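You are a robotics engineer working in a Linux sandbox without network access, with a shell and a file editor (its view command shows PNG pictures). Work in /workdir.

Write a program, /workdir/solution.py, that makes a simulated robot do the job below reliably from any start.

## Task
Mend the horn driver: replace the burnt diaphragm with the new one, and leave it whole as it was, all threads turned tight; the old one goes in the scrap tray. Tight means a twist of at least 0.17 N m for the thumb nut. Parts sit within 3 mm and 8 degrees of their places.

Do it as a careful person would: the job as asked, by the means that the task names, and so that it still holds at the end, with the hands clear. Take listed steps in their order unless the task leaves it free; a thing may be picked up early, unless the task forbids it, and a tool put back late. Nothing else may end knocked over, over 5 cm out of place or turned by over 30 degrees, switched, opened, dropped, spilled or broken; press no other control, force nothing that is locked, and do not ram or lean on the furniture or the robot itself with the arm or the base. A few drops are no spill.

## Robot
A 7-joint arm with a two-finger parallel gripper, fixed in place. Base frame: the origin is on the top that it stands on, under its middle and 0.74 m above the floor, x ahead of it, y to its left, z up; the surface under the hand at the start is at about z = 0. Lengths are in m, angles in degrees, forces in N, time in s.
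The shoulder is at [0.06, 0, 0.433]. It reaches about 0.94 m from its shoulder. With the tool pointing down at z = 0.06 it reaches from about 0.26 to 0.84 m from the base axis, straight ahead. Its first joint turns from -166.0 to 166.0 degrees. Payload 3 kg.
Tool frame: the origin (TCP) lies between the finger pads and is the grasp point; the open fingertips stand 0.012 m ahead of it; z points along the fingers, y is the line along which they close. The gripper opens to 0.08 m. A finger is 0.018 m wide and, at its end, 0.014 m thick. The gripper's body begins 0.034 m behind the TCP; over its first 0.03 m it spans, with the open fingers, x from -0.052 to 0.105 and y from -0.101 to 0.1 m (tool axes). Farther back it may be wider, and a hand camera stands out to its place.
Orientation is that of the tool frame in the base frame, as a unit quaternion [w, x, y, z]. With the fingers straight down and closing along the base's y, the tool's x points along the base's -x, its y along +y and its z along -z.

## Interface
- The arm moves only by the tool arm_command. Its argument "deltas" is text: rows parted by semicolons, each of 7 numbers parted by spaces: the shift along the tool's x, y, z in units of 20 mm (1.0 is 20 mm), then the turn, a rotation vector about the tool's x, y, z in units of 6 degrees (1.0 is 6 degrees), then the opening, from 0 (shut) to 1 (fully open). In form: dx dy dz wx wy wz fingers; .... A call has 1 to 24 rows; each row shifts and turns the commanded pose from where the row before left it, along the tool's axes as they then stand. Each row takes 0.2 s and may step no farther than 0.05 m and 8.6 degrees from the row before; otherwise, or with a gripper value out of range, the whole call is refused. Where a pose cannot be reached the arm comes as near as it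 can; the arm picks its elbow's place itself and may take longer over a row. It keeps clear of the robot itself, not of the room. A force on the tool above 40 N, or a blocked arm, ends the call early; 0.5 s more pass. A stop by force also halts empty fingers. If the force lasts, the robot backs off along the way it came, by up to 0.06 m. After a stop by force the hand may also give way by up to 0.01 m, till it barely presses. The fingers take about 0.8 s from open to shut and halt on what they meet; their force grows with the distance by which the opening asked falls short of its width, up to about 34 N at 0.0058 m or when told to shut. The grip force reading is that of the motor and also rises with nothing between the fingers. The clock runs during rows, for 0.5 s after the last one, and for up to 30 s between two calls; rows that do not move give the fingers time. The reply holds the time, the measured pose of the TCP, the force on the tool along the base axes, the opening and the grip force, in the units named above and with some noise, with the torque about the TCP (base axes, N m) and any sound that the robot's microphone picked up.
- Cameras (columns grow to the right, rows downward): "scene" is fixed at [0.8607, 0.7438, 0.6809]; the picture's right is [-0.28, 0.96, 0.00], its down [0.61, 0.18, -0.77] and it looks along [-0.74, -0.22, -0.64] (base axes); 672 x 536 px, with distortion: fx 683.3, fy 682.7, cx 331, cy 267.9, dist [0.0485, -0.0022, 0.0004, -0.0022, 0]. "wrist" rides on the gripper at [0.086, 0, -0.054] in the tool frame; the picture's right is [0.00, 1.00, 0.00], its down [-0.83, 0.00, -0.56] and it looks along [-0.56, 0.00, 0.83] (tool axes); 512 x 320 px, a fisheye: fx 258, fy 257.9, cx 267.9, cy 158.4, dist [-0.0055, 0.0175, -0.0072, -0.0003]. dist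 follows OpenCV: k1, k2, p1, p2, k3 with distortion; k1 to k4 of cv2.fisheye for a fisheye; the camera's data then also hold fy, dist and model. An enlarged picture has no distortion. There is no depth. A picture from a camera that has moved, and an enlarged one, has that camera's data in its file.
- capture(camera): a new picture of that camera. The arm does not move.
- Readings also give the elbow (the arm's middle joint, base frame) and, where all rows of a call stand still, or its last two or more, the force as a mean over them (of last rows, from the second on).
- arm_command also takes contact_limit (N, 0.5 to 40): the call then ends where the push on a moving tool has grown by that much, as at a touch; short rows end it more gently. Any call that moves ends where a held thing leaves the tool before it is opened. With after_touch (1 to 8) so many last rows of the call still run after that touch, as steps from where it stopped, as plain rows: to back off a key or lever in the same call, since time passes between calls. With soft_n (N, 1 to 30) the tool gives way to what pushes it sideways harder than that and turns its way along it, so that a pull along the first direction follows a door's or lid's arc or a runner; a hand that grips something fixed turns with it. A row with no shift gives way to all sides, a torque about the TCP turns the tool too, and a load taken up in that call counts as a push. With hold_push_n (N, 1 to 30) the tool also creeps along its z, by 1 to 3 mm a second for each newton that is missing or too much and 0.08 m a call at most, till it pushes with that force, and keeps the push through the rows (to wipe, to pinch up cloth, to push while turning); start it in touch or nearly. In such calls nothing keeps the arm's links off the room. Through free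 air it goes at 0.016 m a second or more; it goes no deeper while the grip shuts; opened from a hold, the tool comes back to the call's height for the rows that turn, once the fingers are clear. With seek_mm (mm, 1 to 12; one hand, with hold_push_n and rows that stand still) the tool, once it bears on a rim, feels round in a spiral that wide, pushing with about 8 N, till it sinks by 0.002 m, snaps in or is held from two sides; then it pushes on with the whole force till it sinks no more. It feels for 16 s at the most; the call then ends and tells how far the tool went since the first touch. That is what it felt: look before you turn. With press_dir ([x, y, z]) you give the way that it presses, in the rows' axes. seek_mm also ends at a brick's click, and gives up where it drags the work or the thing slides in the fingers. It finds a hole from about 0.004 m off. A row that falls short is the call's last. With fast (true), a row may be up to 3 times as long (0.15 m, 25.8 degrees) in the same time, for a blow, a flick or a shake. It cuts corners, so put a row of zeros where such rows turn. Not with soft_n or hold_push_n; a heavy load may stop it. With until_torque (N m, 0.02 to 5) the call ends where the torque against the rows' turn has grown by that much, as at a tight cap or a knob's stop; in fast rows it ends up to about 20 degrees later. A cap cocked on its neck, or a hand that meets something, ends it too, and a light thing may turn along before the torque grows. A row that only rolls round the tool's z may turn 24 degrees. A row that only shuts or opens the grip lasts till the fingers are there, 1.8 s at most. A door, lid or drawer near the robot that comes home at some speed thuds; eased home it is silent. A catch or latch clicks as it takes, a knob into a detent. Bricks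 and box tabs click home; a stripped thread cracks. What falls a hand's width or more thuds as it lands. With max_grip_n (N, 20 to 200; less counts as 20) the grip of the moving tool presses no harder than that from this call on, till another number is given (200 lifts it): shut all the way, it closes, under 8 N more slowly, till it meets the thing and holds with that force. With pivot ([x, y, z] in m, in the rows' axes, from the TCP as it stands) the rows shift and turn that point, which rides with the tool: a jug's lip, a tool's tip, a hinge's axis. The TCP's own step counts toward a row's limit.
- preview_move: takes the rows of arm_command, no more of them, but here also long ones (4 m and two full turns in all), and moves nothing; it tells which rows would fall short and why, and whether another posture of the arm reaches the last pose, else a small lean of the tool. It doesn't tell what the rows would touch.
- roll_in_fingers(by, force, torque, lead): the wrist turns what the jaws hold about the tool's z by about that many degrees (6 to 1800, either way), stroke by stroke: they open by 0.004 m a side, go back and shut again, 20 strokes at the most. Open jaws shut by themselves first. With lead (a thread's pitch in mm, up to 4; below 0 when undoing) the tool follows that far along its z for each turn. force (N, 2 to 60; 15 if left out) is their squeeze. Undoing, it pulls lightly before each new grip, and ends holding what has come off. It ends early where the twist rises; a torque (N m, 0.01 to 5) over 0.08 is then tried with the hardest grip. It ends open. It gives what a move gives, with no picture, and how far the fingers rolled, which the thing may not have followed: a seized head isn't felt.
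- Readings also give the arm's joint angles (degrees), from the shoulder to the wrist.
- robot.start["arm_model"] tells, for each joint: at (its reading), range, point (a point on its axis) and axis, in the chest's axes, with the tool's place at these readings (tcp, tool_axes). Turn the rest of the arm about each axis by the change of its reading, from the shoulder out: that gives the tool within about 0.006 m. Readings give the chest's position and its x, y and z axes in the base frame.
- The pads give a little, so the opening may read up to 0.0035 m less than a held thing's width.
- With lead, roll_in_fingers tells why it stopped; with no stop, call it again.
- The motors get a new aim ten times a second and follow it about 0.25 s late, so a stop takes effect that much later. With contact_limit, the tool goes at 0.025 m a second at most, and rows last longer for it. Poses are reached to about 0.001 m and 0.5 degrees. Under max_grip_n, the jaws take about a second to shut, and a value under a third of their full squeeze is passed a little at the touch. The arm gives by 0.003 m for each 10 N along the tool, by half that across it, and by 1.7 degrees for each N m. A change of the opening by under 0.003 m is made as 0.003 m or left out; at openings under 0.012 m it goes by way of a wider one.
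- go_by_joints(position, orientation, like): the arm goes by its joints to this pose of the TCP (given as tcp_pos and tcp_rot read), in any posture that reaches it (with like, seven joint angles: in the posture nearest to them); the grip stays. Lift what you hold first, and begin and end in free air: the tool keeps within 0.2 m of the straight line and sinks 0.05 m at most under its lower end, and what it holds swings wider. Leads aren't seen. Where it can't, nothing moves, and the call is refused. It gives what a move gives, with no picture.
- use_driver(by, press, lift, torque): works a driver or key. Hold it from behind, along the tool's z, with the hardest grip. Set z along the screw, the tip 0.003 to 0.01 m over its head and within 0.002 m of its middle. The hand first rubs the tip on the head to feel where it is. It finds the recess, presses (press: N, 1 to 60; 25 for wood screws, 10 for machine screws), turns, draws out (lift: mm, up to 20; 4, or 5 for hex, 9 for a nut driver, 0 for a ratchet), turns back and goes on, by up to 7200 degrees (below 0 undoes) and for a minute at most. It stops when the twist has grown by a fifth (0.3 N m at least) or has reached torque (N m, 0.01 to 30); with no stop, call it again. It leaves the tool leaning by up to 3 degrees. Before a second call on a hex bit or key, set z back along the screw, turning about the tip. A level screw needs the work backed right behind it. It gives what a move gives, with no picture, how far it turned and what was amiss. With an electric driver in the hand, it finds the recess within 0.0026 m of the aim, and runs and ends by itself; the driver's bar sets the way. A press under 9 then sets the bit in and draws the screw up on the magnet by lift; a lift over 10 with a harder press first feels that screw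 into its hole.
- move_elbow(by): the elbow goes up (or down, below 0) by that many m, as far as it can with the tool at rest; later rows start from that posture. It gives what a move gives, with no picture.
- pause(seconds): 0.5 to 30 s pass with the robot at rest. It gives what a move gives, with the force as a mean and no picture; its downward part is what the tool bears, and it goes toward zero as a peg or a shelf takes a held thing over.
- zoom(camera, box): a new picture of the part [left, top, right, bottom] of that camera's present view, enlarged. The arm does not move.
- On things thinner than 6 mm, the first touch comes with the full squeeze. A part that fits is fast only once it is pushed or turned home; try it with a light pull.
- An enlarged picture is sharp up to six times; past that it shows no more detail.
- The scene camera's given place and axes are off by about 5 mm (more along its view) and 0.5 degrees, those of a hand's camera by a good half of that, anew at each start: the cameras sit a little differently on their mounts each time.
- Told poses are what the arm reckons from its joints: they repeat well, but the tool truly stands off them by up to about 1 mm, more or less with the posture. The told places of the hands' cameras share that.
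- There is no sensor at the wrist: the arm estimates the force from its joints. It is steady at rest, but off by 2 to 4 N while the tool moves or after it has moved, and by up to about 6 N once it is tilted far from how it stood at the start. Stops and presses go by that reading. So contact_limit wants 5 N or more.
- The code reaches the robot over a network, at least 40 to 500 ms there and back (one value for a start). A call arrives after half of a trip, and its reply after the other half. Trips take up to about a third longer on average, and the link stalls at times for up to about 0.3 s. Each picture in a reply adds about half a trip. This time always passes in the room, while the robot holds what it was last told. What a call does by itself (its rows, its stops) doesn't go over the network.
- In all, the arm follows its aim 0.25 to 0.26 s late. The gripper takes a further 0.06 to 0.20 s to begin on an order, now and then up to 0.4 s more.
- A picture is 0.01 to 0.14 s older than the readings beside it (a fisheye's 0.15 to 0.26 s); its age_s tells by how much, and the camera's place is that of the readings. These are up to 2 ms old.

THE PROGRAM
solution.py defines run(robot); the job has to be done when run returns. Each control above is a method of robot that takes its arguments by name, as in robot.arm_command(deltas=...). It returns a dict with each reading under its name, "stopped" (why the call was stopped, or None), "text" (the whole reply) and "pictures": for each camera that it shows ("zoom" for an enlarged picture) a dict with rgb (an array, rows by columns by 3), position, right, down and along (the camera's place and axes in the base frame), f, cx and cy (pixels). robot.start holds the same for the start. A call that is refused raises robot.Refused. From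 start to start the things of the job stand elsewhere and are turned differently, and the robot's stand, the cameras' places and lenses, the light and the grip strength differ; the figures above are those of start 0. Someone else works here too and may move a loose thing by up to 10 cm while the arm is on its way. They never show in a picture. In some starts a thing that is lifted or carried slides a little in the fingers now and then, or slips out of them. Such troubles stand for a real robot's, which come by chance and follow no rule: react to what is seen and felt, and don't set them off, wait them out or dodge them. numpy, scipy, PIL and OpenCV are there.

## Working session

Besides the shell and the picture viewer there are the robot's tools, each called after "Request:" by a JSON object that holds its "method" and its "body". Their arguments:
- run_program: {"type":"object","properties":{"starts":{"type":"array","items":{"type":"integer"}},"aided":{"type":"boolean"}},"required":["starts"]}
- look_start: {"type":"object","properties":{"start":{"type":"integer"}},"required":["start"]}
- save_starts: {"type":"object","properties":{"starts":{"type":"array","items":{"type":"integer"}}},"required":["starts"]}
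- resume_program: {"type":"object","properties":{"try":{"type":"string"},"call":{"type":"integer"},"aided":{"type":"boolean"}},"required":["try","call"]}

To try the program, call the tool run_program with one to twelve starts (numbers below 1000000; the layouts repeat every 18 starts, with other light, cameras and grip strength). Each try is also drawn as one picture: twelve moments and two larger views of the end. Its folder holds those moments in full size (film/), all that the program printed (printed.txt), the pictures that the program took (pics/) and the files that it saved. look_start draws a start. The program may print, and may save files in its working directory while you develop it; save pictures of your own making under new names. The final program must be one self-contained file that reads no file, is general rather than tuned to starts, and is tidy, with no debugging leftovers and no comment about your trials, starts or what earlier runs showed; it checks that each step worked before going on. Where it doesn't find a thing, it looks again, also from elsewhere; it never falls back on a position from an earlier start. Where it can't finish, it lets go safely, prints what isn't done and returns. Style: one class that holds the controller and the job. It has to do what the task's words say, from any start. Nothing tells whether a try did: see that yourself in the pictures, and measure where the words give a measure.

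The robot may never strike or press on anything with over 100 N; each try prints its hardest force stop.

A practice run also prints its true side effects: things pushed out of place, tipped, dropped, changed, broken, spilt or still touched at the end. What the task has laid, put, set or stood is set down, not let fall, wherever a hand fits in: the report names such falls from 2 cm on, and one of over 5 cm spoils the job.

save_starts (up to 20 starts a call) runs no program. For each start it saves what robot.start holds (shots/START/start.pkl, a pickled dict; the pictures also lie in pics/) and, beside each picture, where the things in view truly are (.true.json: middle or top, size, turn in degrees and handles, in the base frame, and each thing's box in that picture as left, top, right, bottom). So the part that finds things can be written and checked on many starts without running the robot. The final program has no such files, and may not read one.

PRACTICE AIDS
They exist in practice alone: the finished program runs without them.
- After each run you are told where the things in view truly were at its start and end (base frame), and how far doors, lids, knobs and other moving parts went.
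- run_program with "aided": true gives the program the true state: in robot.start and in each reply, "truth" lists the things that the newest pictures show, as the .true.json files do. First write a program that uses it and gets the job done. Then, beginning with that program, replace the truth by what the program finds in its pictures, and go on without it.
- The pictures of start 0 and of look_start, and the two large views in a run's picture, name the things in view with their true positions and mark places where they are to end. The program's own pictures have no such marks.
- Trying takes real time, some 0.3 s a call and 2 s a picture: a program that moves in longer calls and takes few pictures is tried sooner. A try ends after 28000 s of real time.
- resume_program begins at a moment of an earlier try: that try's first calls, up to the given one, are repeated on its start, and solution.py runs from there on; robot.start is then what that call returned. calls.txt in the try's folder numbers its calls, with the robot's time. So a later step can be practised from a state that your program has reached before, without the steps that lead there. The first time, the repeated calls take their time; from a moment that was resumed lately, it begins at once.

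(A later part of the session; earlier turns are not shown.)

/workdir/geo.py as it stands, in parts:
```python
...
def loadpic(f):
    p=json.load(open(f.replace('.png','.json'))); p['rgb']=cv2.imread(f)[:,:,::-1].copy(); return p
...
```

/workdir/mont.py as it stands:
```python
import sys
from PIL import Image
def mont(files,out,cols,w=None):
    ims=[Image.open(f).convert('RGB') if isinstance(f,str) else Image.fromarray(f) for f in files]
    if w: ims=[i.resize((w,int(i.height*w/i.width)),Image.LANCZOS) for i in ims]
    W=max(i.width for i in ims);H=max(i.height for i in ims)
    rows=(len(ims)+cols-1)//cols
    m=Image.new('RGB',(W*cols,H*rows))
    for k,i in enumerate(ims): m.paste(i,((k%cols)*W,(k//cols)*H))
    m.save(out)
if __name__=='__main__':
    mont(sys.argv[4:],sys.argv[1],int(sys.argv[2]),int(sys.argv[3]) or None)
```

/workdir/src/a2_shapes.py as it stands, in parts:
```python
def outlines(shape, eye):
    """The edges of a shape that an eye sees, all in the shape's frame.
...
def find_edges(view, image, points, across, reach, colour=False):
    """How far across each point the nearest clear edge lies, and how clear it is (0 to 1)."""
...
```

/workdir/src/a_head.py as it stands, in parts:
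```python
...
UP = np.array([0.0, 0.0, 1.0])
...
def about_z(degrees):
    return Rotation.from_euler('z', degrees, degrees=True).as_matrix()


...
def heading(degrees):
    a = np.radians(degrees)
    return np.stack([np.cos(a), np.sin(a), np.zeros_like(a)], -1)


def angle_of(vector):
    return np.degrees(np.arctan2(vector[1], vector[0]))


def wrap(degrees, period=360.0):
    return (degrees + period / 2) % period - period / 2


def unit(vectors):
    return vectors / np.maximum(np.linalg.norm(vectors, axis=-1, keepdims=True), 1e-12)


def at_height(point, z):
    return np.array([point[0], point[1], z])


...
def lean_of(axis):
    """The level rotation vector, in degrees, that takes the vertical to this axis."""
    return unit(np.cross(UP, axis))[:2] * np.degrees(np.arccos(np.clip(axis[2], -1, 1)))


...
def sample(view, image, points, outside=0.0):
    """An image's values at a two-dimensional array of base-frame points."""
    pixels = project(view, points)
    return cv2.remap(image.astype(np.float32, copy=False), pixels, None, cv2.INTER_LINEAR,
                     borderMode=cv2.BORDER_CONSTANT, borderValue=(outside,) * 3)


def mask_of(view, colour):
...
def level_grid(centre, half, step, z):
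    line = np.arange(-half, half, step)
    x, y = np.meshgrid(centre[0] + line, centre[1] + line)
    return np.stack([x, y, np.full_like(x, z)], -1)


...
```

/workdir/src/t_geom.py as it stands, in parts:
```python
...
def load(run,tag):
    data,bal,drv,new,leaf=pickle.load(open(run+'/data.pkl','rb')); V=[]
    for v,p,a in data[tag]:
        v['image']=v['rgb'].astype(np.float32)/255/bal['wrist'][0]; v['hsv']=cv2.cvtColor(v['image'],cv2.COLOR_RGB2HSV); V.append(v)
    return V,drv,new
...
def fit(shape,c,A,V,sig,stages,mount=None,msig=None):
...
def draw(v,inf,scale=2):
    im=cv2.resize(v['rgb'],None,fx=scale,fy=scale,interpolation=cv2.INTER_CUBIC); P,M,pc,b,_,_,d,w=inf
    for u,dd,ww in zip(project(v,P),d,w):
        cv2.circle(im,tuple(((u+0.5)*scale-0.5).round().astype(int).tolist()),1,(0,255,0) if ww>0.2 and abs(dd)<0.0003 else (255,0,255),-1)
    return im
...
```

View /workdir/v/a.png

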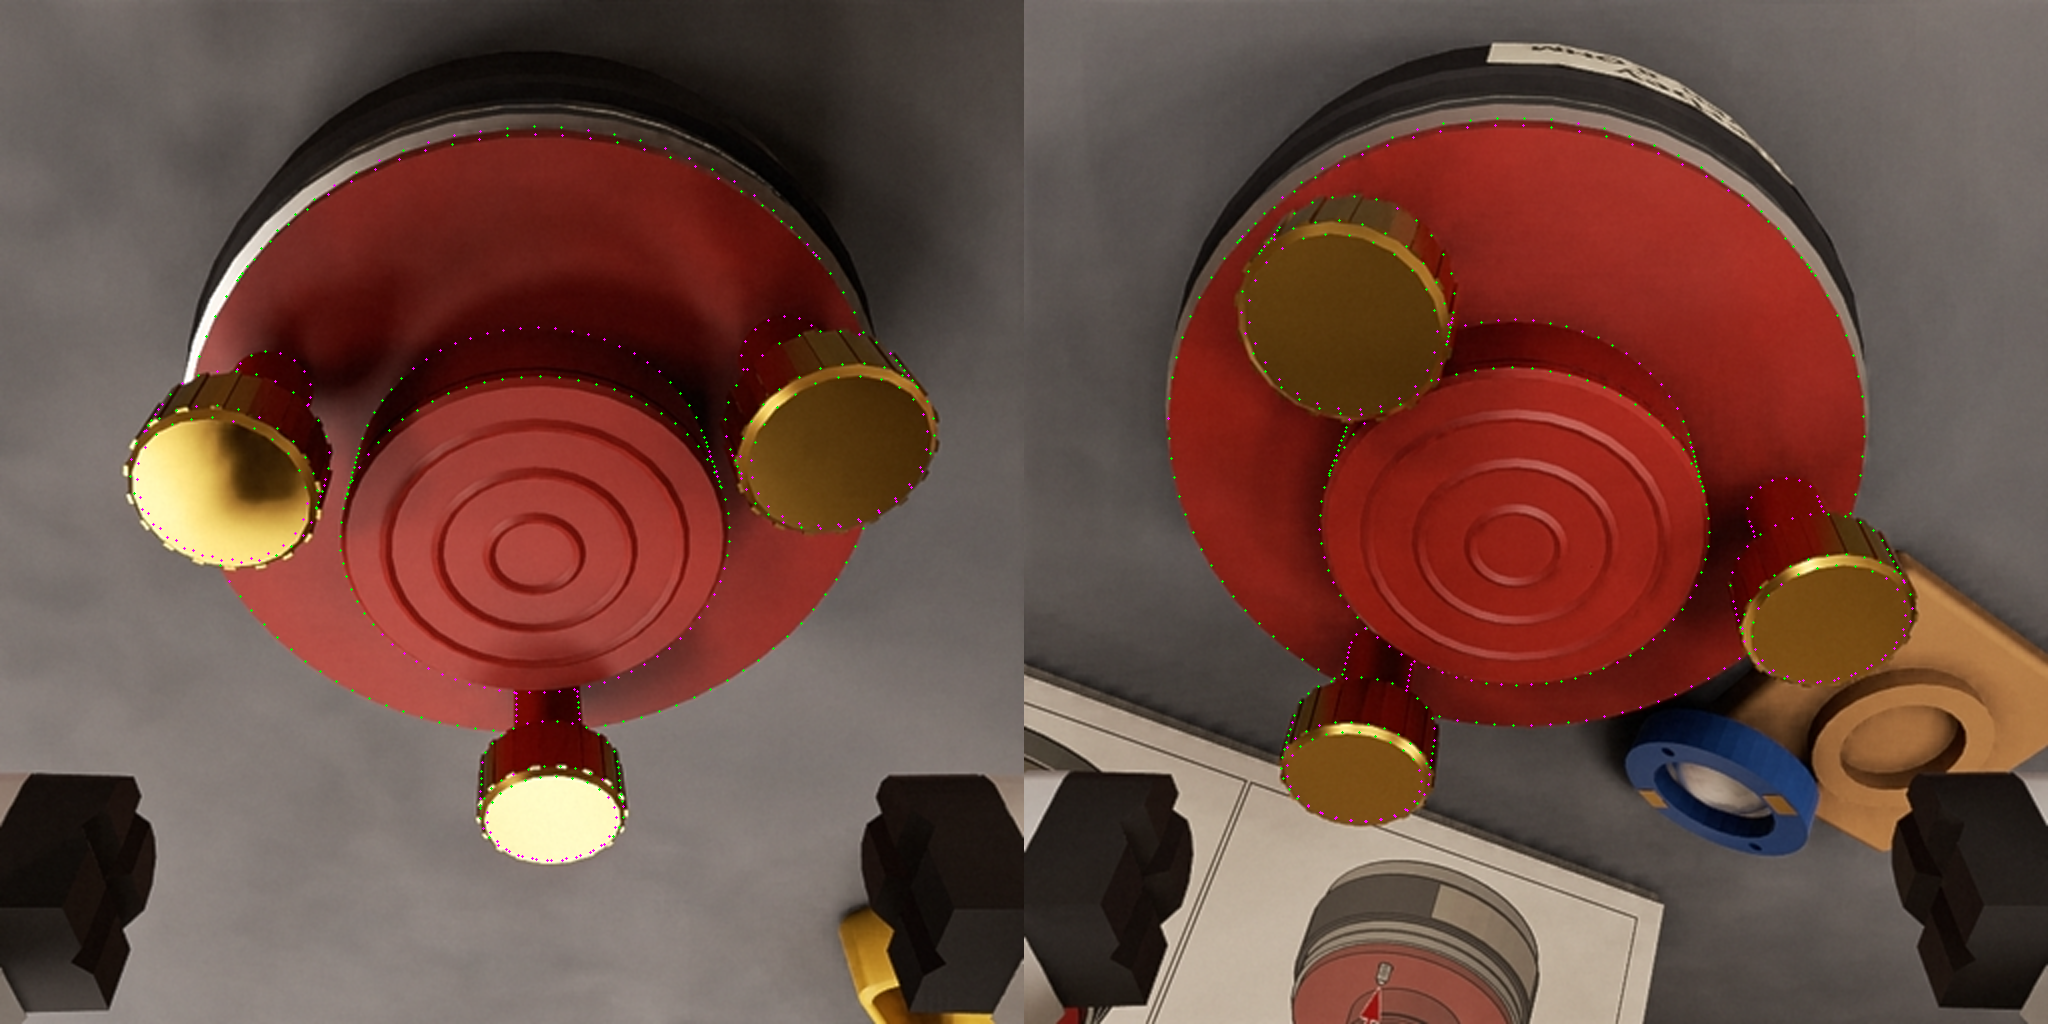

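Request:
{"method": "run_program", "body": {"starts": [19,20,3,22,24,26,9,10]}}

```text
start 19: the program ran to its end; ended at 41 s after 26 calls; force stops 0; side effects: none; picture: runs/020_start19/film.png
truly, at the start (base frame, m): new diaphragm middle [0.228, 0.715, 0.007], turned -153.0 degrees; driver cover middle [0.281, 0.6, 0.063], turned -90.0 degrees; thumb nut middle [0.326, 0.6, 0.073], turned -90.0 degrees; thumb nut middle [0.257, 0.64, 0.073], turned -90.0 degrees; thumb nut middle [0.257, 0.56, 0.073], turned -90.0 degrees; scrap top [0.3, 0.3, 0.004], turned -94.0 degrees; scrap tray middle [0.3, 0.3, 0.014], turned -94.0 degrees; driver magnet middle [0.28, 0.6, 0.033], turned -90.0 degrees
truly, at the end (base frame, m): new diaphragm middle [0.228, 0.715, 0.007], turned -153.0 degrees; driver cover middle [0.281, 0.6, 0.063], turned -90.0 degrees; thumb nut middle [0.326, 0.6, 0.073], turned -90.0 degrees; thumb nut middle [0.257, 0.64, 0.073], turned -90.0 degrees; thumb nut middle [0.257, 0.56, 0.073], turned -90.0 degrees; driver magnet middle [0.28, 0.6, 0.033], turned -90.0 degrees; driver leaflet middle [0.551, 0.644, 0.133], turned -105.0 degrees; cork rest middle [0.27, 0.83, 0.009], turned -82.0 degrees; scrap tray middle [0.3, 0.3, 0.014], turned -94.0 degrees
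driver [0.2825946  0.59718246 0.062     ] [0.28016961 0.59445745 0.062     ]
new [(np.float64(0.9663251373606793), array([0.229375, 0.706875, 0.01    ]), 135.0)]
look [ 2.29000e-01  7.07000e-01  1.10000e-01  2.56525e+02  0.00000e+00
 -0.00000e+00] 77
[(np.float64(0.9520155430426833), array([0.22745259, 0.71630605, 0.01      ]), 111.80140686035156)] []
look [ 2.27000e-01  7.16000e-01  1.10000e-01  1.36842e+02  0.00000e+00
 -0.00000e+00] 77
[(np.float64(0.9232528544950908), array([0.22845259, 0.71505605, 0.01      ]), 180.0)] [(np.float64(0.8419977656932115), array([0.27046127, 0.82749969, 0.008     ]), 98.74616241455078)]

start 20: the program ran to its end; ended at 39 s after 26 calls; force stops 0; side effects: none; picture: runs/020_start20/film.png
truly, at the start (base frame, m): new diaphragm middle [0.044, -0.591, 0.007], turned 165.0 degrees; driver cover middle [0.17, -0.5, 0.063], turned 90.0 degrees; thumb nut middle [0.124, -0.5, 0.073], turned 90.0 degrees; thumb nut middle [0.193, -0.54, 0.073], turned 90.0 degrees; thumb nut middle [0.193, -0.46, 0.073], turned 90.0 degrees; scrap top [0.15, -0.2, 0.004], turned 86.0 degrees; driver leaflet middle [-0.161, -0.474, 0.133], turned 90.0 degrees; driver magnet middle [0.17, -0.5, 0.033], turned 90.0 degrees; scrap tray middle [0.15, -0.2, 0.014], turned 86.0 degrees
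truly, at the end (base frame, m): new diaphragm middle [0.044, -0.591, 0.007], turned 165.0 degrees; driver cover middle [0.17, -0.5, 0.063], turned 90.0 degrees; thumb nut middle [0.124, -0.5, 0.073], turned 90.0 degrees; thumb nut middle [0.193, -0.54, 0.073], turned 90.0 degrees; thumb nut middle [0.193, -0.46, 0.073], turned 90.0 degrees; scrap top [0.15, -0.2, 0.004], turned 86.0 degrees; driver magnet middle [0.17, -0.5, 0.033], turned 90.0 degrees; cork rest middle [0.18, -0.73, 0.009], turned 98.0 degrees; driver leaflet middle [-0.161, -0.474, 0.133], turned 90.0 degrees; scrap tray middle [0.15, -0.2, 0.014], turned 86.0 degrees
driver [ 0.1725  -0.48625  0.062  ] [ 0.17105233 -0.49863623  0.062     ]
new [(np.float64(0.825141003756339), array([ 0.03878242, -0.59987694,  0.01      ]), 30.25643539428711)]
look [ 3.9000e-02 -6.0000e-01  1.1000e-01  8.7974e+01 -0.0000e+00  0.0000e+00] -92
[(np.float64(0.9565928504854768), array([ 0.04428245, -0.58912691,  0.01      ]), 116.56505012512207)] [(np.float64(0.2451289647822852), array([ 0.18084015, -0.71258847,  0.008     ]), 7.125016689300537)]
look [  0.044  -0.589   0.11  -31.528  -0.      0.   ] -92
[(np.float64(0.9342272793160573), array([ 0.04528245, -0.59262691,  0.01      ]), 180.0)] [(np.float64(0.4880541507147485), array([ 0.18271246, -0.72963693,  0.008     ]), 98.13010215759277)]

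start 3: the program ran to its end; ended at 44 s after 26 calls; force stops 0; side effects: none; picture: runs/020_start3/film.png
truly, at the start (base frame, m): new diaphragm middle [0.067, -0.777, 0.011], turned 39.0 degrees; driver cover middle [0.12, -0.5, 0.063], turned 90.0 degrees; thumb nut middle [0.074, -0.5, 0.073], turned 90.0 degrees; thumb nut middle [0.143, -0.54, 0.073], turned 90.0 degrees; thumb nut middle [0.143, -0.46, 0.073], turned 90.0 degrees; scrap top [0.1, -0.2, 0.004], turned 86.0 degrees
truly, at the end (base frame, m): new diaphragm middle [0.067, -0.777, 0.011], turned 39.0 degrees; driver cover middle [0.12, -0.5, 0.063], turned 90.0 degrees; thumb nut middle [0.074, -0.5, 0.073], turned 90.0 degrees; thumb nut middle [0.143, -0.54, 0.073], turned 90.0 degrees; thumb nut middle [0.143, -0.46, 0.073], turned 90.0 degrees; scrap top [0.1, -0.2, 0.004], turned 86.0 degrees; driver magnet middle [0.12, -0.5, 0.033], turned 90.0 degrees; cork rest middle [0.054, -0.713, 0.009], turned 78.0 degrees; driver leaflet middle [-0.176, -0.483, 0.133], turned 97.0 degrees; scrap tray middle [0.1, -0.2, 0.014], turned 86.0 degrees
driver [ 0.12016899 -0.51398643  0.062     ] [ 0.11867392 -0.49675806  0.062     ]
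new [(np.float64(0.6538172231194564), array([ 0.05875, -0.77   ,  0.01   ]), 180.0)]
look [ 5.9000e-02 -7.7000e-01  1.1000e-01  8.9907e+01 -0.0000e+00  0.0000e+00] -90
[(np.float64(0.7324365161496862), array([ 0.06875, -0.775  ,  0.01   ]), 90.0)] [(np.float64(0.8322642161035743), array([ 0.05565871, -0.71497897,  0.008     ]), 77.00537872314453)]
look [  0.069  -0.775   0.11  -29.353  -0.     -0.   ] -89
[(np.float64(0.6946151811020149), array([ 0.0675, -0.7785,  0.01  ]), 180.0)] [(np.float64(0.8264158851537383), array([ 0.05348827, -0.71480296,  0.008     ]), 77.47119140625)]

start 22: the program ran to its end; ended at 50 s after 27 calls; force stops 0; side effects: none; picture: runs/020_start22/film.png
truly, at the start (base frame, m): new diaphragm middle [0.321, -0.637, 0.007], turned -81.0 degrees; driver cover middle [0.22, -0.4, 0.063], turned 90.0 degrees; thumb nut middle [0.174, -0.4, 0.073], turned 90.0 degrees; thumb nut middle [0.243, -0.44, 0.073], turned 90.0 degrees; thumb nut middle [0.243, -0.36, 0.073], turned 90.0 degrees; scrap top [0.2, -0.1, 0.004], turned 86.0 degrees; driver magnet middle [0.22, -0.4, 0.033], turned 90.0 degrees; cork rest middle [0.286, -0.562, 0.009], turned 72.0 degrees; driver leaflet middle [-0.088, -0.45, 0.133], turned 95.0 degrees
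truly, at the end (base frame, m): new diaphragm middle [0.321, -0.637, 0.007], turned -81.0 degrees; driver cover middle [0.22, -0.4, 0.063], turned 90.0 degrees; thumb nut middle [0.174, -0.4, 0.073], turned 90.0 degrees; thumb nut middle [0.243, -0.44, 0.073], turned 90.0 degrees; thumb nut middle [0.243, -0.36, 0.073], turned 90.0 degrees; scrap top [0.2, -0.1, 0.004], turned 86.0 degrees; driver magnet middle [0.22, -0.4, 0.033], turned 90.0 degrees; cork rest middle [0.286, -0.562, 0.009], turned 72.0 degrees; driver leaflet middle [-0.088, -0.45, 0.133], turned 95.0 degrees; scrap tray middle [0.2, -0.1, 0.014], turned 86.0 degrees
driver [ 0.22375 -0.38125  0.062  ] [ 0.21827673 -0.39638265  0.062     ]
new [(np.float64(0.6959073953574857), array([ 0.314375  , -0.63437504,  0.01      ]), 45.0)]
look [ 0.314 -0.634  0.11  96.85  -0.    -0.   ] -68
[(np.float64(0.7289477038671769), array([ 0.32063413, -0.63645734,  0.01      ]), 96.34019136428833)] [(np.float64(0.8829686500418745), array([ 0.28748289, -0.56150028,  0.008     ]), 72.34988403320312)]
look [ 3.21000e-01 -6.36000e-01  1.10000e-01 -1.42731e+02 -0.00000e+00
 -0.00000e+00] -68
[(np.float64(0.8215793104713351), array([ 0.32129953, -0.63653039,  0.01      ]), 7.125016689300537)] [(np.float64(0.8643920626172642), array([ 0.28642657, -0.56084615,  0.008     ]), 161.99584197998047)]

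start 24: the program ran to its end; ended at 46 s after 27 calls; force stops 0; side effects: none; picture: runs/020_start24/film.png
truly, at the start (base frame, m): new diaphragm middle [0.794, 0.262, 0.007], turned -69.0 degrees; driver cover middle [0.65, 0.169, 0.063], turned 180.0 degrees; thumb nut middle [0.65, 0.124, 0.073], turned 180.0 degrees; thumb nut middle [0.69, 0.193, 0.073], turned 180.0 degrees; thumb nut middle [0.61, 0.193, 0.073], turned 180.0 degrees; scrap top [0.35, 0.15, 0.004], turned 176.0 degrees; driver leaflet middle [0.699, -0.074, 0.133], turned 172.0 degrees; scrap tray middle [0.35, 0.15, 0.014], turned 176.0 degrees; driver magnet middle [0.65, 0.17, 0.033], turned 180.0 degrees
truly, at the end (base frame, m): new diaphragm middle [0.794, 0.262, 0.007], turned -69.0 degrees; driver cover middle [0.65, 0.169, 0.063], turned 180.0 degrees; thumb nut middle [0.65, 0.124, 0.073], turned 180.0 degrees; thumb nut middle [0.69, 0.193, 0.073], turned 180.0 degrees; thumb nut middle [0.61, 0.193, 0.073], turned 180.0 degrees; driver magnet middle [0.65, 0.17, 0.033], turned 180.0 degrees; driver leaflet middle [0.699, -0.074, 0.133], turned 172.0 degrees; cork rest middle [0.877, 0.27, 0.009], turned -141.0 degrees; scrap tray middle [0.35, 0.15, 0.014], turned 176.0 degrees
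driver [0.66199997 0.17775002 0.062     ] [0.64778433 0.16784873 0.062     ]
new [(np.float64(0.7951060189272607), array([0.78375015, 0.25625015, 0.01      ]), 45.0)]
look [ 7.84000e-01  2.56000e-01  1.10000e-01  1.84497e+02  0.00000e+00
 -0.00000e+00] 19
[(np.float64(0.8245219069254619), array([0.79375015, 0.26250015, 0.01      ]), 45.0)] [(np.float64(0.2950048824513437), array([0.84902237, 0.26541146, 0.008     ]), 93.75172901153564)]
look [  0.794   0.263   0.14  -55.315   0.     -0.   ] 20
[(np.float64(0.8300833393873567), array([0.79332518, 0.25997514, 0.01      ]), 161.56504821777344)] [(np.float64(0.8755399635654797), array([0.87485365, 0.26896409, 0.008     ]), 129.1736602783203)]

start 26: the program ran to its end; ended at 44 s after 27 calls; force stops 0; side effects: none; picture: runs/020_start26/film.png
truly, at the start (base frame, m): new diaphragm middle [0.552, 0.465, 0.007], turned 39.0 degrees; driver cover middle [0.41, 0.509, 0.063], turned -135.0 degrees; thumb nut middle [0.443, 0.477, 0.073], turned -135.0 degrees; thumb nut middle [0.422, 0.554, 0.073], turned -135.0 degrees; thumb nut middle [0.366, 0.497, 0.073], turned -135.0 degrees; scrap top [0.212, 0.283, 0.004], turned -139.0 degrees; scrap tray middle [0.212, 0.283, 0.014], turned -139.0 degrees; driver magnet middle [0.41, 0.509, 0.033], turned -135.0 degrees
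truly, at the end (base frame, m): new diaphragm middle [0.552, 0.465, 0.007], turned 39.0 degrees; driver cover middle [0.41, 0.509, 0.063], turned -135.0 degrees; thumb nut middle [0.443, 0.477, 0.073], turned -135.0 degrees; thumb nut middle [0.422, 0.554, 0.073], turned -135.0 degrees; thumb nut middle [0.366, 0.497, 0.073], turned -135.0 degrees; scrap top [0.212, 0.283, 0.004], turned -139.0 degrees; driver magnet middle [0.41, 0.509, 0.033], turned -135.0 degrees; cork rest middle [0.566, 0.679, 0.009], turned -127.0 degrees; driver leaflet middle [0.657, 0.331, 0.133], turned -141.0 degrees; scrap tray middle [0.212, 0.283, 0.014], turned -139.0 degrees
driver [0.40775009 0.51825012 0.062     ] [0.41171163 0.50605782 0.062     ]
new [(np.float64(0.867442794919067), array([0.55125, 0.455  , 0.01   ]), 90.0)]
look [ 5.51000e-01  4.55000e-01  1.10000e-01  2.22806e+02  0.00000e+00
 -0.00000e+00] 43
[(np.float64(0.9132033481044138), array([0.54814001, 0.46623001, 0.01      ]), 36.869895935058594)] []
look [  0.548   0.466   0.11  -16.315   0.     -0.   ] 44
[(np.float64(0.9363863468578113), array([0.55364001, 0.45973001, 0.01      ]), 180.0)] [(np.float64(0.1760192476414748), array([0.56189001, 0.64348001, 0.008     ]), 180.0)]

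start 9: the program ran to its end; ended at 43 s after 27 calls; force stops 0; side effects: none; picture: runs/020_start9/film.png
truly, at the start (base frame, m): new diaphragm middle [0.396, 0.216, 0.013], turned -78.0 degrees; driver cover middle [0.509, 0.269, 0.063], turned 45.0 degrees; thumb nut middle [0.477, 0.301, 0.073], turned 45.0 degrees; thumb nut middle [0.497, 0.224, 0.073], turned 45.0 degrees; thumb nut middle [0.554, 0.28, 0.073], turned 45.0 degrees; scrap top [0.707, 0.495, 0.004], turned 41.0 degrees; driver leaflet middle [0.294, 0.481, 0.133], turned 41.0 degrees; cork rest middle [0.328, 0.201, 0.009], turned 51.0 degrees; driver magnet middle [0.509, 0.269, 0.033], turned 45.0 degrees
truly, at the end (base frame, m): new diaphragm middle [0.396, 0.216, 0.013], turned -78.0 degrees; driver cover middle [0.509, 0.269, 0.063], turned 45.0 degrees; thumb nut middle [0.477, 0.301, 0.073], turned 45.0 degrees; thumb nut middle [0.497, 0.224, 0.073], turned 45.0 degrees; thumb nut middle [0.554, 0.28, 0.073], turned 45.0 degrees; scrap top [0.707, 0.495, 0.004], turned 41.0 degrees; driver magnet middle [0.509, 0.269, 0.033], turned 45.0 degrees; cork rest middle [0.328, 0.201, 0.009], turned 51.0 degrees; driver leaflet middle [0.294, 0.481, 0.133], turned 41.0 degrees; scrap tray middle [0.707, 0.495, 0.014], turned 41.0 degrees
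driver [0.5025  0.25125 0.062  ] [0.50775317 0.2649108  0.062     ]
new [(np.float64(0.6254299653386419), array([0.3975, 0.2275, 0.01  ]), 90.0)]
look [ 3.98000e-01  2.28000e-01  1.10000e-01  1.98983e+02  0.00000e+00
 -0.00000e+00] 34
[(np.float64(0.6617562958467347), array([0.391  , 0.21425, 0.01   ]), 180.0)] [(np.float64(0.88016313037383), array([0.32553049, 0.20122562, 0.008     ]), 51.34019088745117)]
look [  0.391   0.214   0.14  -42.086   0.     -0.   ] 33
[(np.float64(0.7355004767968156), array([0.39725, 0.213  , 0.01   ]), 90.0)] [(np.float64(0.8425457732972331), array([0.32511034, 0.20117587, 0.008     ]), 139.7636375427246)]

start 10: the program ran to its end; ended at 41 s after 27 calls; force stops 0; side effects: none; picture: runs/020_start10/film.png
truly, at the start (base frame, m): new diaphragm middle [0.789, 0.062, 0.013], turned 176.0 degrees; driver cover middle [0.55, 0.119, 0.063], turned 180.0 degrees; thumb nut middle [0.55, 0.074, 0.073], turned 180.0 degrees; thumb nut middle [0.59, 0.143, 0.073], turned 180.0 degrees; thumb nut middle [0.51, 0.143, 0.073], turned 180.0 degrees; scrap top [0.25, 0.1, 0.004], turned 176.0 degrees; driver leaflet middle [0.434, -0.144, 0.133], turned -170.0 degrees; driver magnet middle [0.55, 0.12, 0.033], turned 180.0 degrees; scrap tray middle [0.25, 0.1, 0.014], turned 176.0 degrees; cork rest middle [0.745, 0.023, 0.009], turned -157.0 degrees
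truly, at the end (base frame, m): new diaphragm middle [0.789, 0.062, 0.013], turned 176.0 degrees; driver cover middle [0.55, 0.119, 0.063], turned 180.0 degrees; thumb nut middle [0.55, 0.074, 0.073], turned 180.0 degrees; thumb nut middle [0.59, 0.143, 0.073], turned 180.0 degrees; thumb nut middle [0.51, 0.143, 0.073], turned 180.0 degrees; scrap top [0.25, 0.1, 0.004], turned 176.0 degrees; driver magnet middle [0.55, 0.12, 0.033], turned 180.0 degrees; cork rest middle [0.745, 0.023, 0.009], turned -157.0 degrees; driver leaflet middle [0.434, -0.144, 0.133], turned -170.0 degrees; scrap tray middle [0.25, 0.1, 0.014], turned 176.0 degrees
driver [0.55717514 0.12852509 0.062     ] [0.54792514 0.12002509 0.062     ]
new [(np.float64(0.4977563760556222), array([0.78096542, 0.04965355, 0.01      ]), 84.2894058227539)]
look [ 7.8100e-01  5.0000e-02  1.1000e-01  1.8394e+02  0.0000e+00 -0.0000e+00] 4
[(np.float64(0.5910269482795514), array([0.78369822, 0.06094669, 0.01      ]), 175.2363510131836)] [(np.float64(0.7959941079643108), array([0.74649508, 0.02035888, 0.008     ]), 22.249025344848633)]
look [  0.784   0.061   0.11  -55.186   0.     -0.   ] 5
[(np.float64(0.6468520001400276), array([0.79219824, 0.06044669, 0.01      ]), 135.0)] [(np.float64(0.6748805982388154), array([0.74485771, 0.0229079 , 0.008     ]), 113.1985912322998)]
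```

```bash
cd /workdir && cat > src/t_geom2.py <<'E'
import sys; sys.path.append('src')
from t_geom import *
runs=sorted(glob.glob('runs/019_*')+glob.glob('runs/020_*'))
D={}
for run in runs:
    V,drv,new=load(run,'cal')
    c,A,m,info=fit([(0,0,0.052,0.057,0.058,'red')],at_height(drv,0),np.eye(3),V,[.01,.01,0,0,0,0],[(0.01,1),(0.006,1),(0.003,1),(0.002,1)],None,[.003]*3+[.005]*3)
    ang=np.arange(0,360,1.); sc=sum(sample(v,mask_of(v,'brass'),(c+0.046*heading(ang)+0.088*UP)[:,None]+0.009*heading(np.arange(0,360,30))).mean(1) for v in V)
    D[run]=[V,c,about_z(gaussian_filter1d(sc.reshape(3,120).sum(0),4,mode='wrap').argmax()-90),m]
g=np.array([[0.052,0.057,0.058],[0.057,0.074,0.030],[0.077,0.0875,0.0122],[0.0885,0.0885,0.011]]); R=0.046
grp=np.array([0,1,2,2,2,3,3,3])
for it,reach in enumerate([0.002,0.001,0.001,0.001,0.0007,0.0007,0.0007]):
    studs=[R*heading(a)[:2] for a in (90,210,330)]
    shape=[(0,0,*g[0],'red'),(0,0,*g[1],None)]+[(*s,*g[2],None) for s in studs]+[(*s,*g[3],None) for s in studs]
    SH=np.array([s[:5] for s in shape]); H=np.zeros((13,13)); B=np.zeros(13); out=[]
    for run in runs:
        V,c,A,m=D[run]
        c,A,m,info=fit(shape,c,A,V,[.01,.01,0,0,0,.1],[(reach,0)]*2,m,[.003]*3+[.005]*3); D[run]=[V,c,A,m]
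        J=[];d=[];w=[]
        for v,(P,M,pc,b,Pl,Ml,dd,ww) in zip(V,info):
            G=np.zeros((len(P),13)); rad=unit(np.c_[Pl[:,:2]-SH[pc,:2],0*dd]); n=np.arange(len(P))
            G[n,grp[pc]*3+2]=(rad*Ml).sum(1); top=np.isclose(Pl[:,2],SH[pc,3]); bot=np.isclose(Pl[:,2],SH[pc,2])&~top
            G[n,grp[pc]*3+1]=Ml[:,2]*top; G[n,grp[pc]*3]=Ml[:,2]*bot; G[:,12]=(unit(SH[pc,:2])*Ml[:,:2]).sum(1)
            J.append(np.hstack([M[:,:2],np.cross(P-c,M)[:,2:],-M@v['tool'],-np.cross(P-v['eye'],M)@v['tool'],G])); d.append(dd); w.append(ww/(1+(dd/(reach/3))**2)**2)
        J,d,w=map(np.concatenate,(J,d,w)); N=J.T@(J*w[:,None]); r=J.T@(w*d)
        mv=np.r_[0,0,0,m[0],Rotation.from_matrix(m[1]).as_rotvec()]; pr=np.r_[0,0,0,[(0.0003/.002)**2]*3,[(0.0003/.003)**2]*3]
        N[:9,:9]+=np.diag(pr); r[:9]-=pr*mv
        K=np.linalg.solve(N[:9,:9],np.c_[N[:9,9:],r[:9]]); H+=N[9:,9:]-N[9:,:9]@K[:,:-1]; B+=r[9:]-N[9:,:9]@K[:,-1]
        out.append(np.r_[mv[3:6]*1000,np.degrees(mv[6:]),np.sqrt((w*d*d).sum()/w.sum())*1000,w.mean(),c[:2]*1000,angle_of(A[:,0])])
    H+=np.eye(13)*1e-2; H[1,1]+=1e6
    x=np.linalg.solve(H,B); g+=x[:12].reshape(4,3); g[3,0]=g[3,1]; R+=x[12]
    print((g*1000).round(2).tolist(),round(R*1000,2),np.mean(out,0)[:8].round(2))
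np.set_printoptions(suppress=True,linewidth=150)
for run,o in zip(runs,out): print(run[5:],o.round(2)); pickle.dump(D[run][1:],open(run+'/cal.pkl','wb'))
E
python3 src/t_geom2.py
```

```text
[[53.75, 57.0, 58.01], [57.23, 73.46, 29.88], [77.16, 87.36, 12.35], [88.43, 88.43, 11.35]] 45.89 [ 0.12  0.18 -1.23 -0.09  0.29 -0.03  0.31  0.54]
[[53.38, 57.0, 57.98], [57.28, 73.3, 29.9], [77.17, 87.26, 12.41], [88.37, 88.37, 11.39]] 45.89 [ 0.37  0.23 -0.89 -0.05  0.17 -0.07  0.16  0.48]
[[53.13, 57.0, 57.97], [57.27, 73.21, 29.92], [77.19, 87.2, 12.46], [88.33, 88.33, 11.42]] 45.9 [ 0.48  0.16 -0.78 -0.05  0.13 -0.12  0.15  0.49]
[[52.96, 57.0, 57.97], [57.26, 73.16, 29.94], [77.2, 87.17, 12.49], [88.3, 88.3, 11.44]] 45.92 [ 0.56  0.08 -0.72 -0.06  0.11 -0.16  0.15  0.5 ]
[[52.8, 57.0, 57.96], [57.25, 73.13, 29.95], [77.2, 87.14, 12.51], [88.28, 88.28, 11.45]] 45.93 [ 0.64  0.   -0.7  -0.06  0.09 -0.21  0.12  0.38]
[[52.7, 57.0, 57.96], [57.24, 73.12, 29.96], [77.21, 87.12, 12.52], [88.27, 88.27, 11.45]] 45.94 [ 0.66 -0.08 -0.69 -0.07  0.08 -0.25  0.12  0.38]
[[52.63, 57.0, 57.96], [57.24, 73.11, 29.97], [77.21, 87.11, 12.53], [88.26, 88.26, 11.45]] 45.94 [ 0.69 -0.15 -0.68 -0.07  0.07 -0.3   0.12  0.38]
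019_start0 [ -0.38  -2.4   -0.34   0.13   0.21  -1.69   0.13   0.35 154.99 551.43 -73.17]
019_start12 [  1.47  -0.34  -0.68  -0.22   0.15  -0.31   0.11   0.38 280.23 599.96 -90.  ]
019_start13 [  3.63   0.84  -3.76   0.03  -0.    -0.44   0.13   0.32 650.15 170.34 -59.79]
019_start5 [  2.23  -2.78  -1.43  -0.04   0.14  -0.34   0.12   0.39 279.33 600.22 -89.57]
020_start10 [ -1.23  -2.24   2.21  -0.07   0.15  -0.4    0.12   0.45 549.64 120.42 -59.4 ]
020_start19 [  1.66   1.63  -2.72   0.07  -0.34   0.58   0.12   0.36 280.29 599.89 -90.56]
020_start20 [   0.25   -2.26    1.52   -0.14    0.1    -0.82    0.13    0.35  169.98 -500.28  -28.93]
020_start22 [  -0.31   -1.91   -0.58   -0.06    0.01   -1.5     0.13    0.33  220.26 -399.75  -28.72]
020_start24 [  0.58   0.95  -1.03  -0.13  -0.13   0.28   0.12   0.34 650.2  169.18 -60.14]
020_start26 [  2.03   4.58  -0.74  -0.01   0.01   0.38   0.11   0.45 410.23 509.31 -15.63]
020_start3 [   1.28    1.19   -2.76   -0.02   -0.05   -0.16    0.12    0.39  119.89 -499.35  -30.12]
020_start9 [ -2.87   0.92   2.14  -0.36   0.59   0.85   0.12   0.44 508.94 267.94 -75.88]
```

```bash
cd /workdir && cat > src/t_geom3.py <<'E'
import sys,json; sys.path.append('src')
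from t_geom import *
np.set_printoptions(suppress=True,linewidth=150)
runs=sorted(glob.glob('runs/019_*')+glob.glob('runs/020_*'))
g=np.array([[-0.007,0.007,0.026],[0.007,0.007,0.016],[0.007,0.007,0.002]]); R=0.021
D={}
for run in runs:
    V,drv,new=load(run,'new'); m=pickle.load(open(run+'/cal.pkl','rb'))[2]
    sh=[(0,0,*g[0],'blue'),(0,0,*g[1],None)]
    c,A,_,info=fit(sh,new,np.eye(3),V,[.01,.01,.005,.3,.3,0],[(0.01,1),(0.006,1),(0.004,1),(0.003,1),(0.002,1),(0.002,0),(0.001,0)],m)
    best=[]
    for a in range(0,180,2):
        B=A@about_z(a); s=0
        for v in V:
            P,M,pc,b=outlines([(R,0,*g[2],None),(-R,0,*g[2],None)],B.T@(v['eye']-c)); d,w=find_edges(v,v['image'],c+P@B.T,M@B.T,0.0007); s+=w.mean()
        best.append(s)
    best=np.array(best); k=best.argmax(); far=np.abs(wrap(np.arange(90)-k,90))>5
    print(run[5:],best.max().round(2),best[far].max().round(2),end='; ')
    D[run]=[V,c,A@about_z(2*k),m]
print()
grp=np.array([0,1,2,2])
for it,reach in enumerate([0.0015,0.001,0.001,0.0007,0.0007,0.0005]):
    shape=[(0,0,*g[0],'blue'),(0,0,*g[1],None),(R,0,*g[2],None),(-R,0,*g[2],None)]
    SH=np.array([s[:5] for s in shape]); H=np.zeros((10,10)); B=np.zeros(10); out=[]; ims=[]
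    for run in runs:
        V,c,A,m=D[run]
        c,A,_,info=fit(shape,c,A,V,[.01,.01,.01,.1,.1,.1],[(reach,0)]*2,m); D[run]=[V,c,A,m]
        J=[];d=[];w=[]
        for v,(P,M,pc,b,Pl,Ml,dd,ww) in zip(V,info):
            G=np.zeros((len(P),10)); rad=unit(np.c_[Pl[:,:2]-SH[pc,:2],0*dd]); n=np.arange(len(P))
            G[n,grp[pc]*3+2]=(rad*Ml).sum(1); top=np.isclose(Pl[:,2],SH[pc,3]); bot=np.isclose(Pl[:,2],SH[pc,2])&~top
            G[n,grp[pc]*3+1]=Ml[:,2]*top; G[n,grp[pc]*3]=Ml[:,2]*bot; G[:,9]=(unit(SH[pc,:2])*Ml[:,:2]).sum(1)
            J.append(np.hstack([M,np.cross(P-c,M),G])); d.append(dd); w.append(ww/(1+(dd/(reach/3))**2)**2)
        J,d,w=map(np.concatenate,(J,d,w)); N=J.T@(J*w[:,None]); r=J.T@(w*d)
        K=np.linalg.solve(N[:6,:6],np.c_[N[:6,6:],r[:6]]); H+=N[6:,6:]-N[6:,:6]@K[:,:-1]; B+=r[6:]-N[6:,:6]@K[:,-1]
        out.append(np.r_[c*1000,np.linalg.norm(lean_of(A[:,2])),angle_of(A[:,0]),np.sqrt((w*d*d).sum()/w.sum())*1000,w.mean()])
    H+=np.eye(10)*1e-2; H[1,1]+=1e6
    x=np.linalg.solve(H,B); g+=x[:9].reshape(3,3); g[1:,0]=g[1:,1]; R+=x[9]
    print((g*1000).round(2).tolist(),round(R*1000,2))
for run,o in zip(runs,out): print(run[5:],o.round(2))
E
python3 src/t_geom3.py
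```

```text
019_start0 0.68 0.64; 019_start12 1.33 0.8; 019_start13 1.36 0.7; 019_start5 1.35 1.13; 020_start10 1.45 0.7; 020_start19 1.46 1.05; 020_start20 1.44 1.06; 020_start22 1.5 1.02; 020_start24 1.31 1.06; 020_start26 1.37 1.1; 020_start3 1.36 1.06; 020_start9 1.28 1.01; 
[[-6.42, 7.0, 25.96], [7.37, 7.37, 16.1], [7.16, 7.16, 1.85]] 21.37
[[-6.19, 7.0, 25.95], [7.54, 7.54, 16.14], [7.14, 7.14, 1.82]] 21.58
[[-5.91, 7.0, 25.94], [7.71, 7.71, 16.18], [7.11, 7.11, 1.81]] 21.68
[[-5.69, 7.0, 25.95], [7.8, 7.8, 16.2], [7.08, 7.08, 1.81]] 21.71
[[-5.44, 7.0, 25.95], [7.92, 7.92, 16.22], [7.06, 7.06, 1.81]] 21.73
[[-5.27, 7.0, 25.96], [8.01, 8.01, 16.23], [7.04, 7.04, 1.81]] 21.74
019_start0 [ 25.06 520.59  18.13  17.12 127.38   0.09   0.23]
019_start12 [105.12 756.61  13.75  23.54   4.25   0.09   0.3 ]
019_start13 [825.25 157.36  12.73  20.32 132.13   0.1    0.22]
019_start5 [420.43 581.37   7.     0.87  17.14   0.1    0.32]
020_start10 [788.18  62.68  14.24  23.56  -3.57   0.09   0.34]
020_start19 [228.22 714.85   7.62   0.08  26.59   0.08   0.33]
020_start20 [  43.81 -591.05    7.22    0.21  165.59    0.08    0.43]
020_start22 [ 320.86 -636.64    7.76    0.21   99.82    0.08    0.4 ]
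020_start24 [794.44 261.13   7.4    0.16 110.85   0.08   0.36]
020_start26 [552.67 464.36   7.35   0.08  38.84   0.08   0.36]
020_start3 [  66.66 -776.47   10.78   15.12   38.9     0.06    0.53]
020_start9 [395.57 215.97  13.96  21.99 101.01   0.08   0.48]
```

```bash
cd /workdir && cat >> src/t_geom3.py <<'E'
ims=[]
for run in [r for r in runs if r.endswith(('start0','start19','start13'))]:
    V,c,A,m=D[run]; c,A,_,info=fit(shape,c,A,V,[.01,.01,.01,.1,.1,.1],[(0.0007,0)],m); ims.append([draw(v,i) for v,i in zip(V,info)])
mont([i[0] for i in ims]+[i[1] for i in ims],'v/a.png',3,680)
E
python3 src/t_geom3.py >/dev/null
```

```text
(no output)
```

View /workdir/v/a.png

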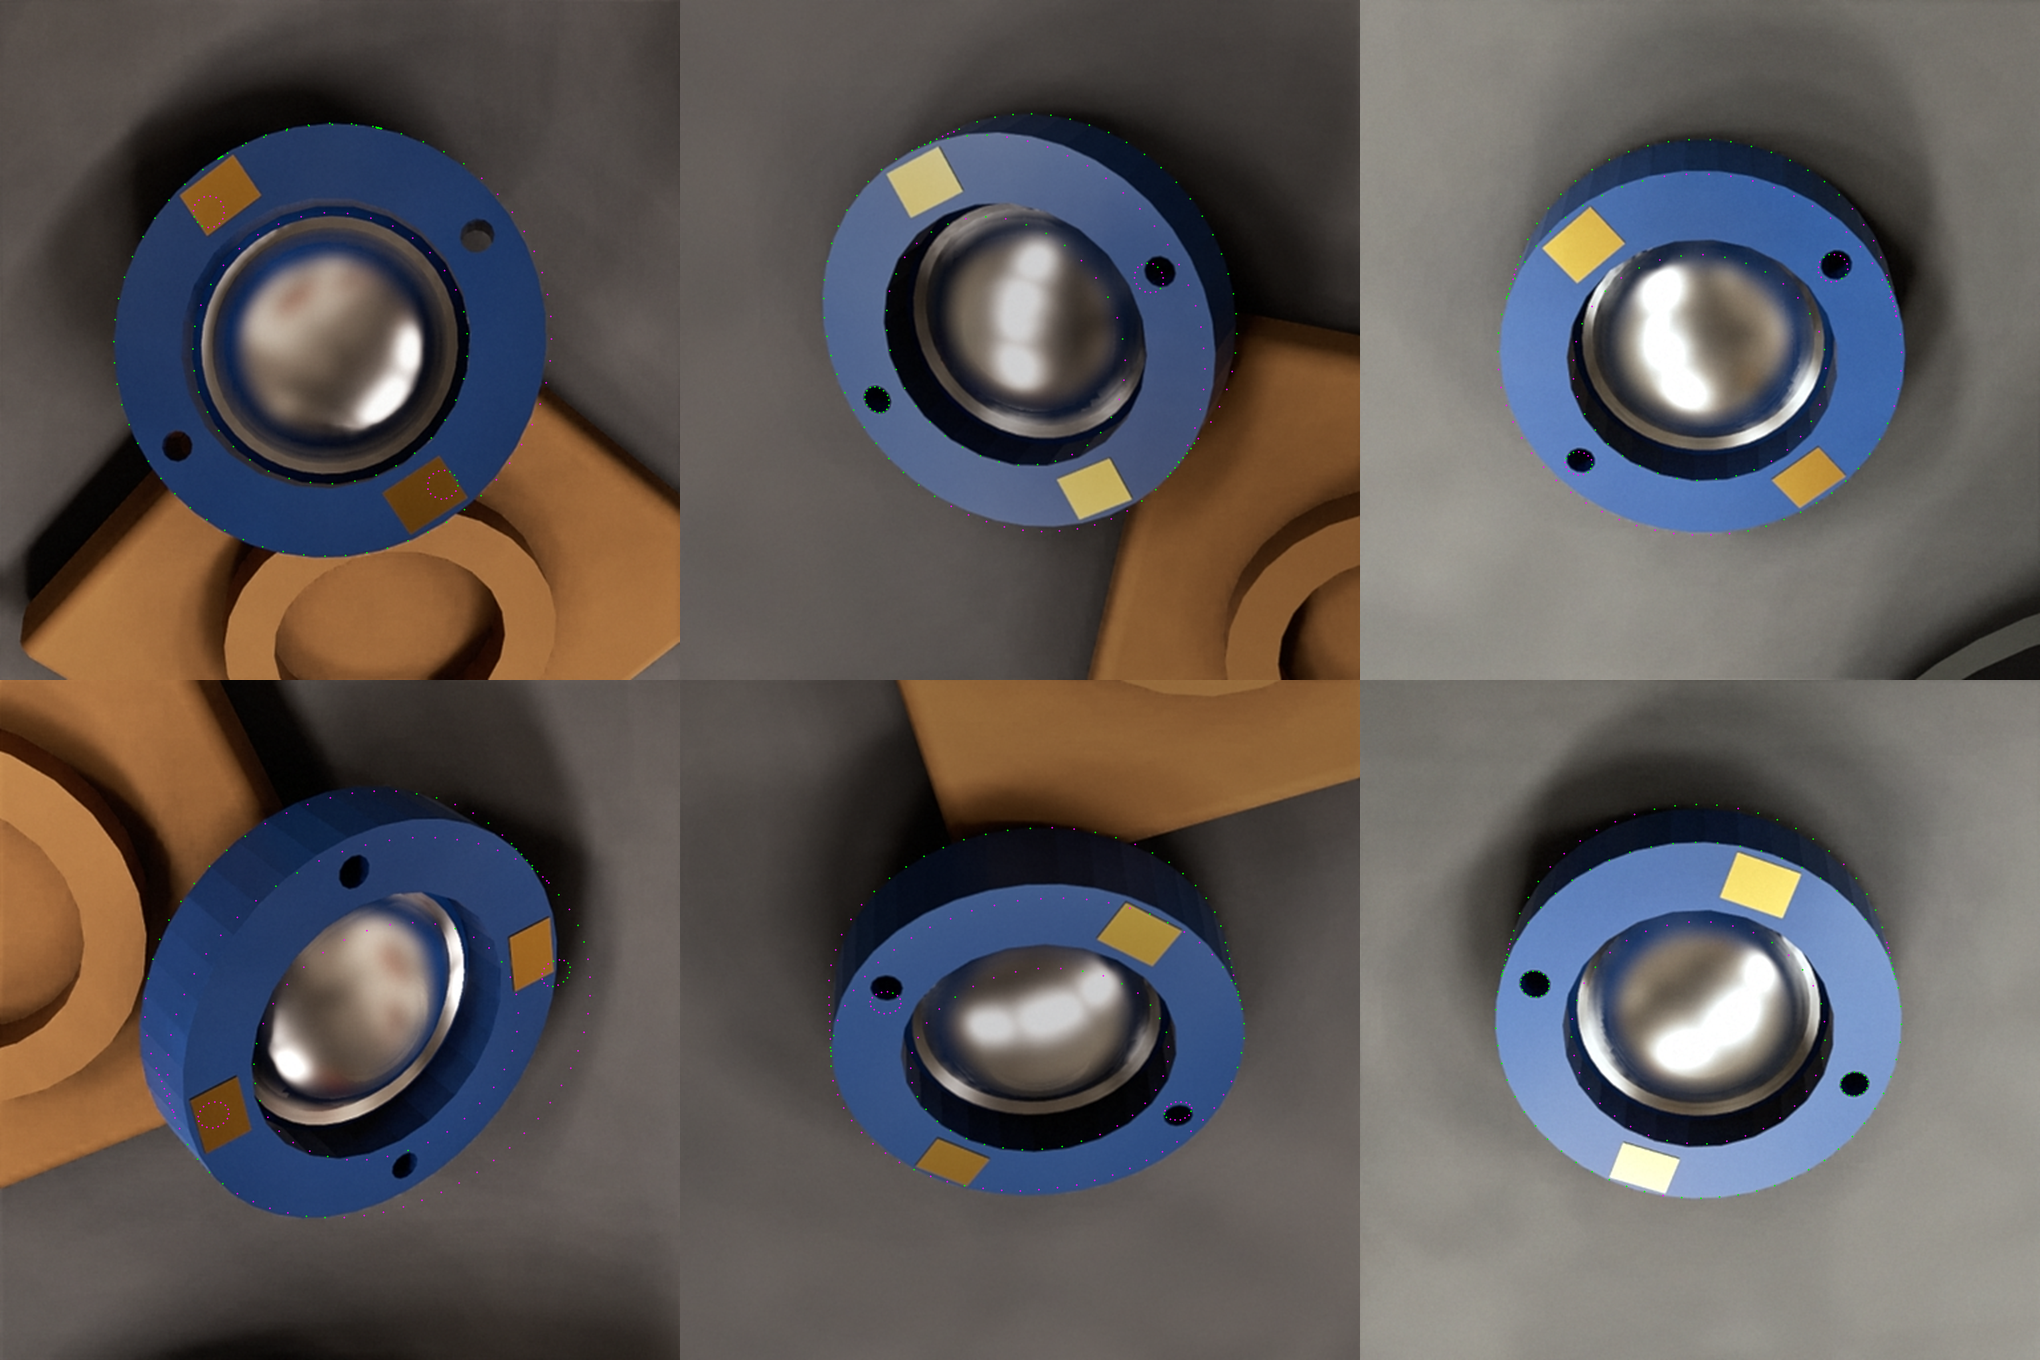

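```bash
cd /workdir && cat > src/t_geom4.py <<'E'
import sys,json; sys.path.append('src')
from t_geom import *
import geo
np.set_printoptions(suppress=True,linewidth=150)
def pic(f):
    v=geo.loadpic(f); v['image']=v['rgb'].astype(np.float32)/255; v['hsv']=cv2.cvtColor(v['image'],cv2.COLOR_RGB2HSV); v['tool']=np.eye(3); return v
ims=[]
for n,z,sh,zs in (('118',0.049,[(0,0,0.049,0.049,0.060,None)],(0.049,0.065)),('092',0.057,[(0,0,0.0524,0.057,0.058,'red')],(0.057,0.065))):
    v=pic(f'runs/010_start4/pics/{n}_zoom.png')
    c,A,m,info=fit(sh,np.array([0.22,-0.4,0]),np.eye(3),[v],[.01,.01,.01,0,0,0],[(0.004,0),(0.003,0),(0.002,0),(0.001,0),(0.001,0)])
    print(c)
    for zz in zs:
        g=level_grid(c,0.068,0.000136,zz+c[2]); im=(sample(v,v['image'],g)*255).astype(np.uint8).copy()
        for r in (10,15,20,25,43,46,49,60): cv2.circle(im,(500,500),int(round(r/0.136)),(0,255,0),1)
        ims.append(im)
mont([ims[0],ims[1]],'v/a.png',2)
E
python3 src/t_geom4.py
```

```text
[ 0.22223968 -0.40205599  0.00473991]
[ 0.21896068 -0.40198051  0.00376722]
```

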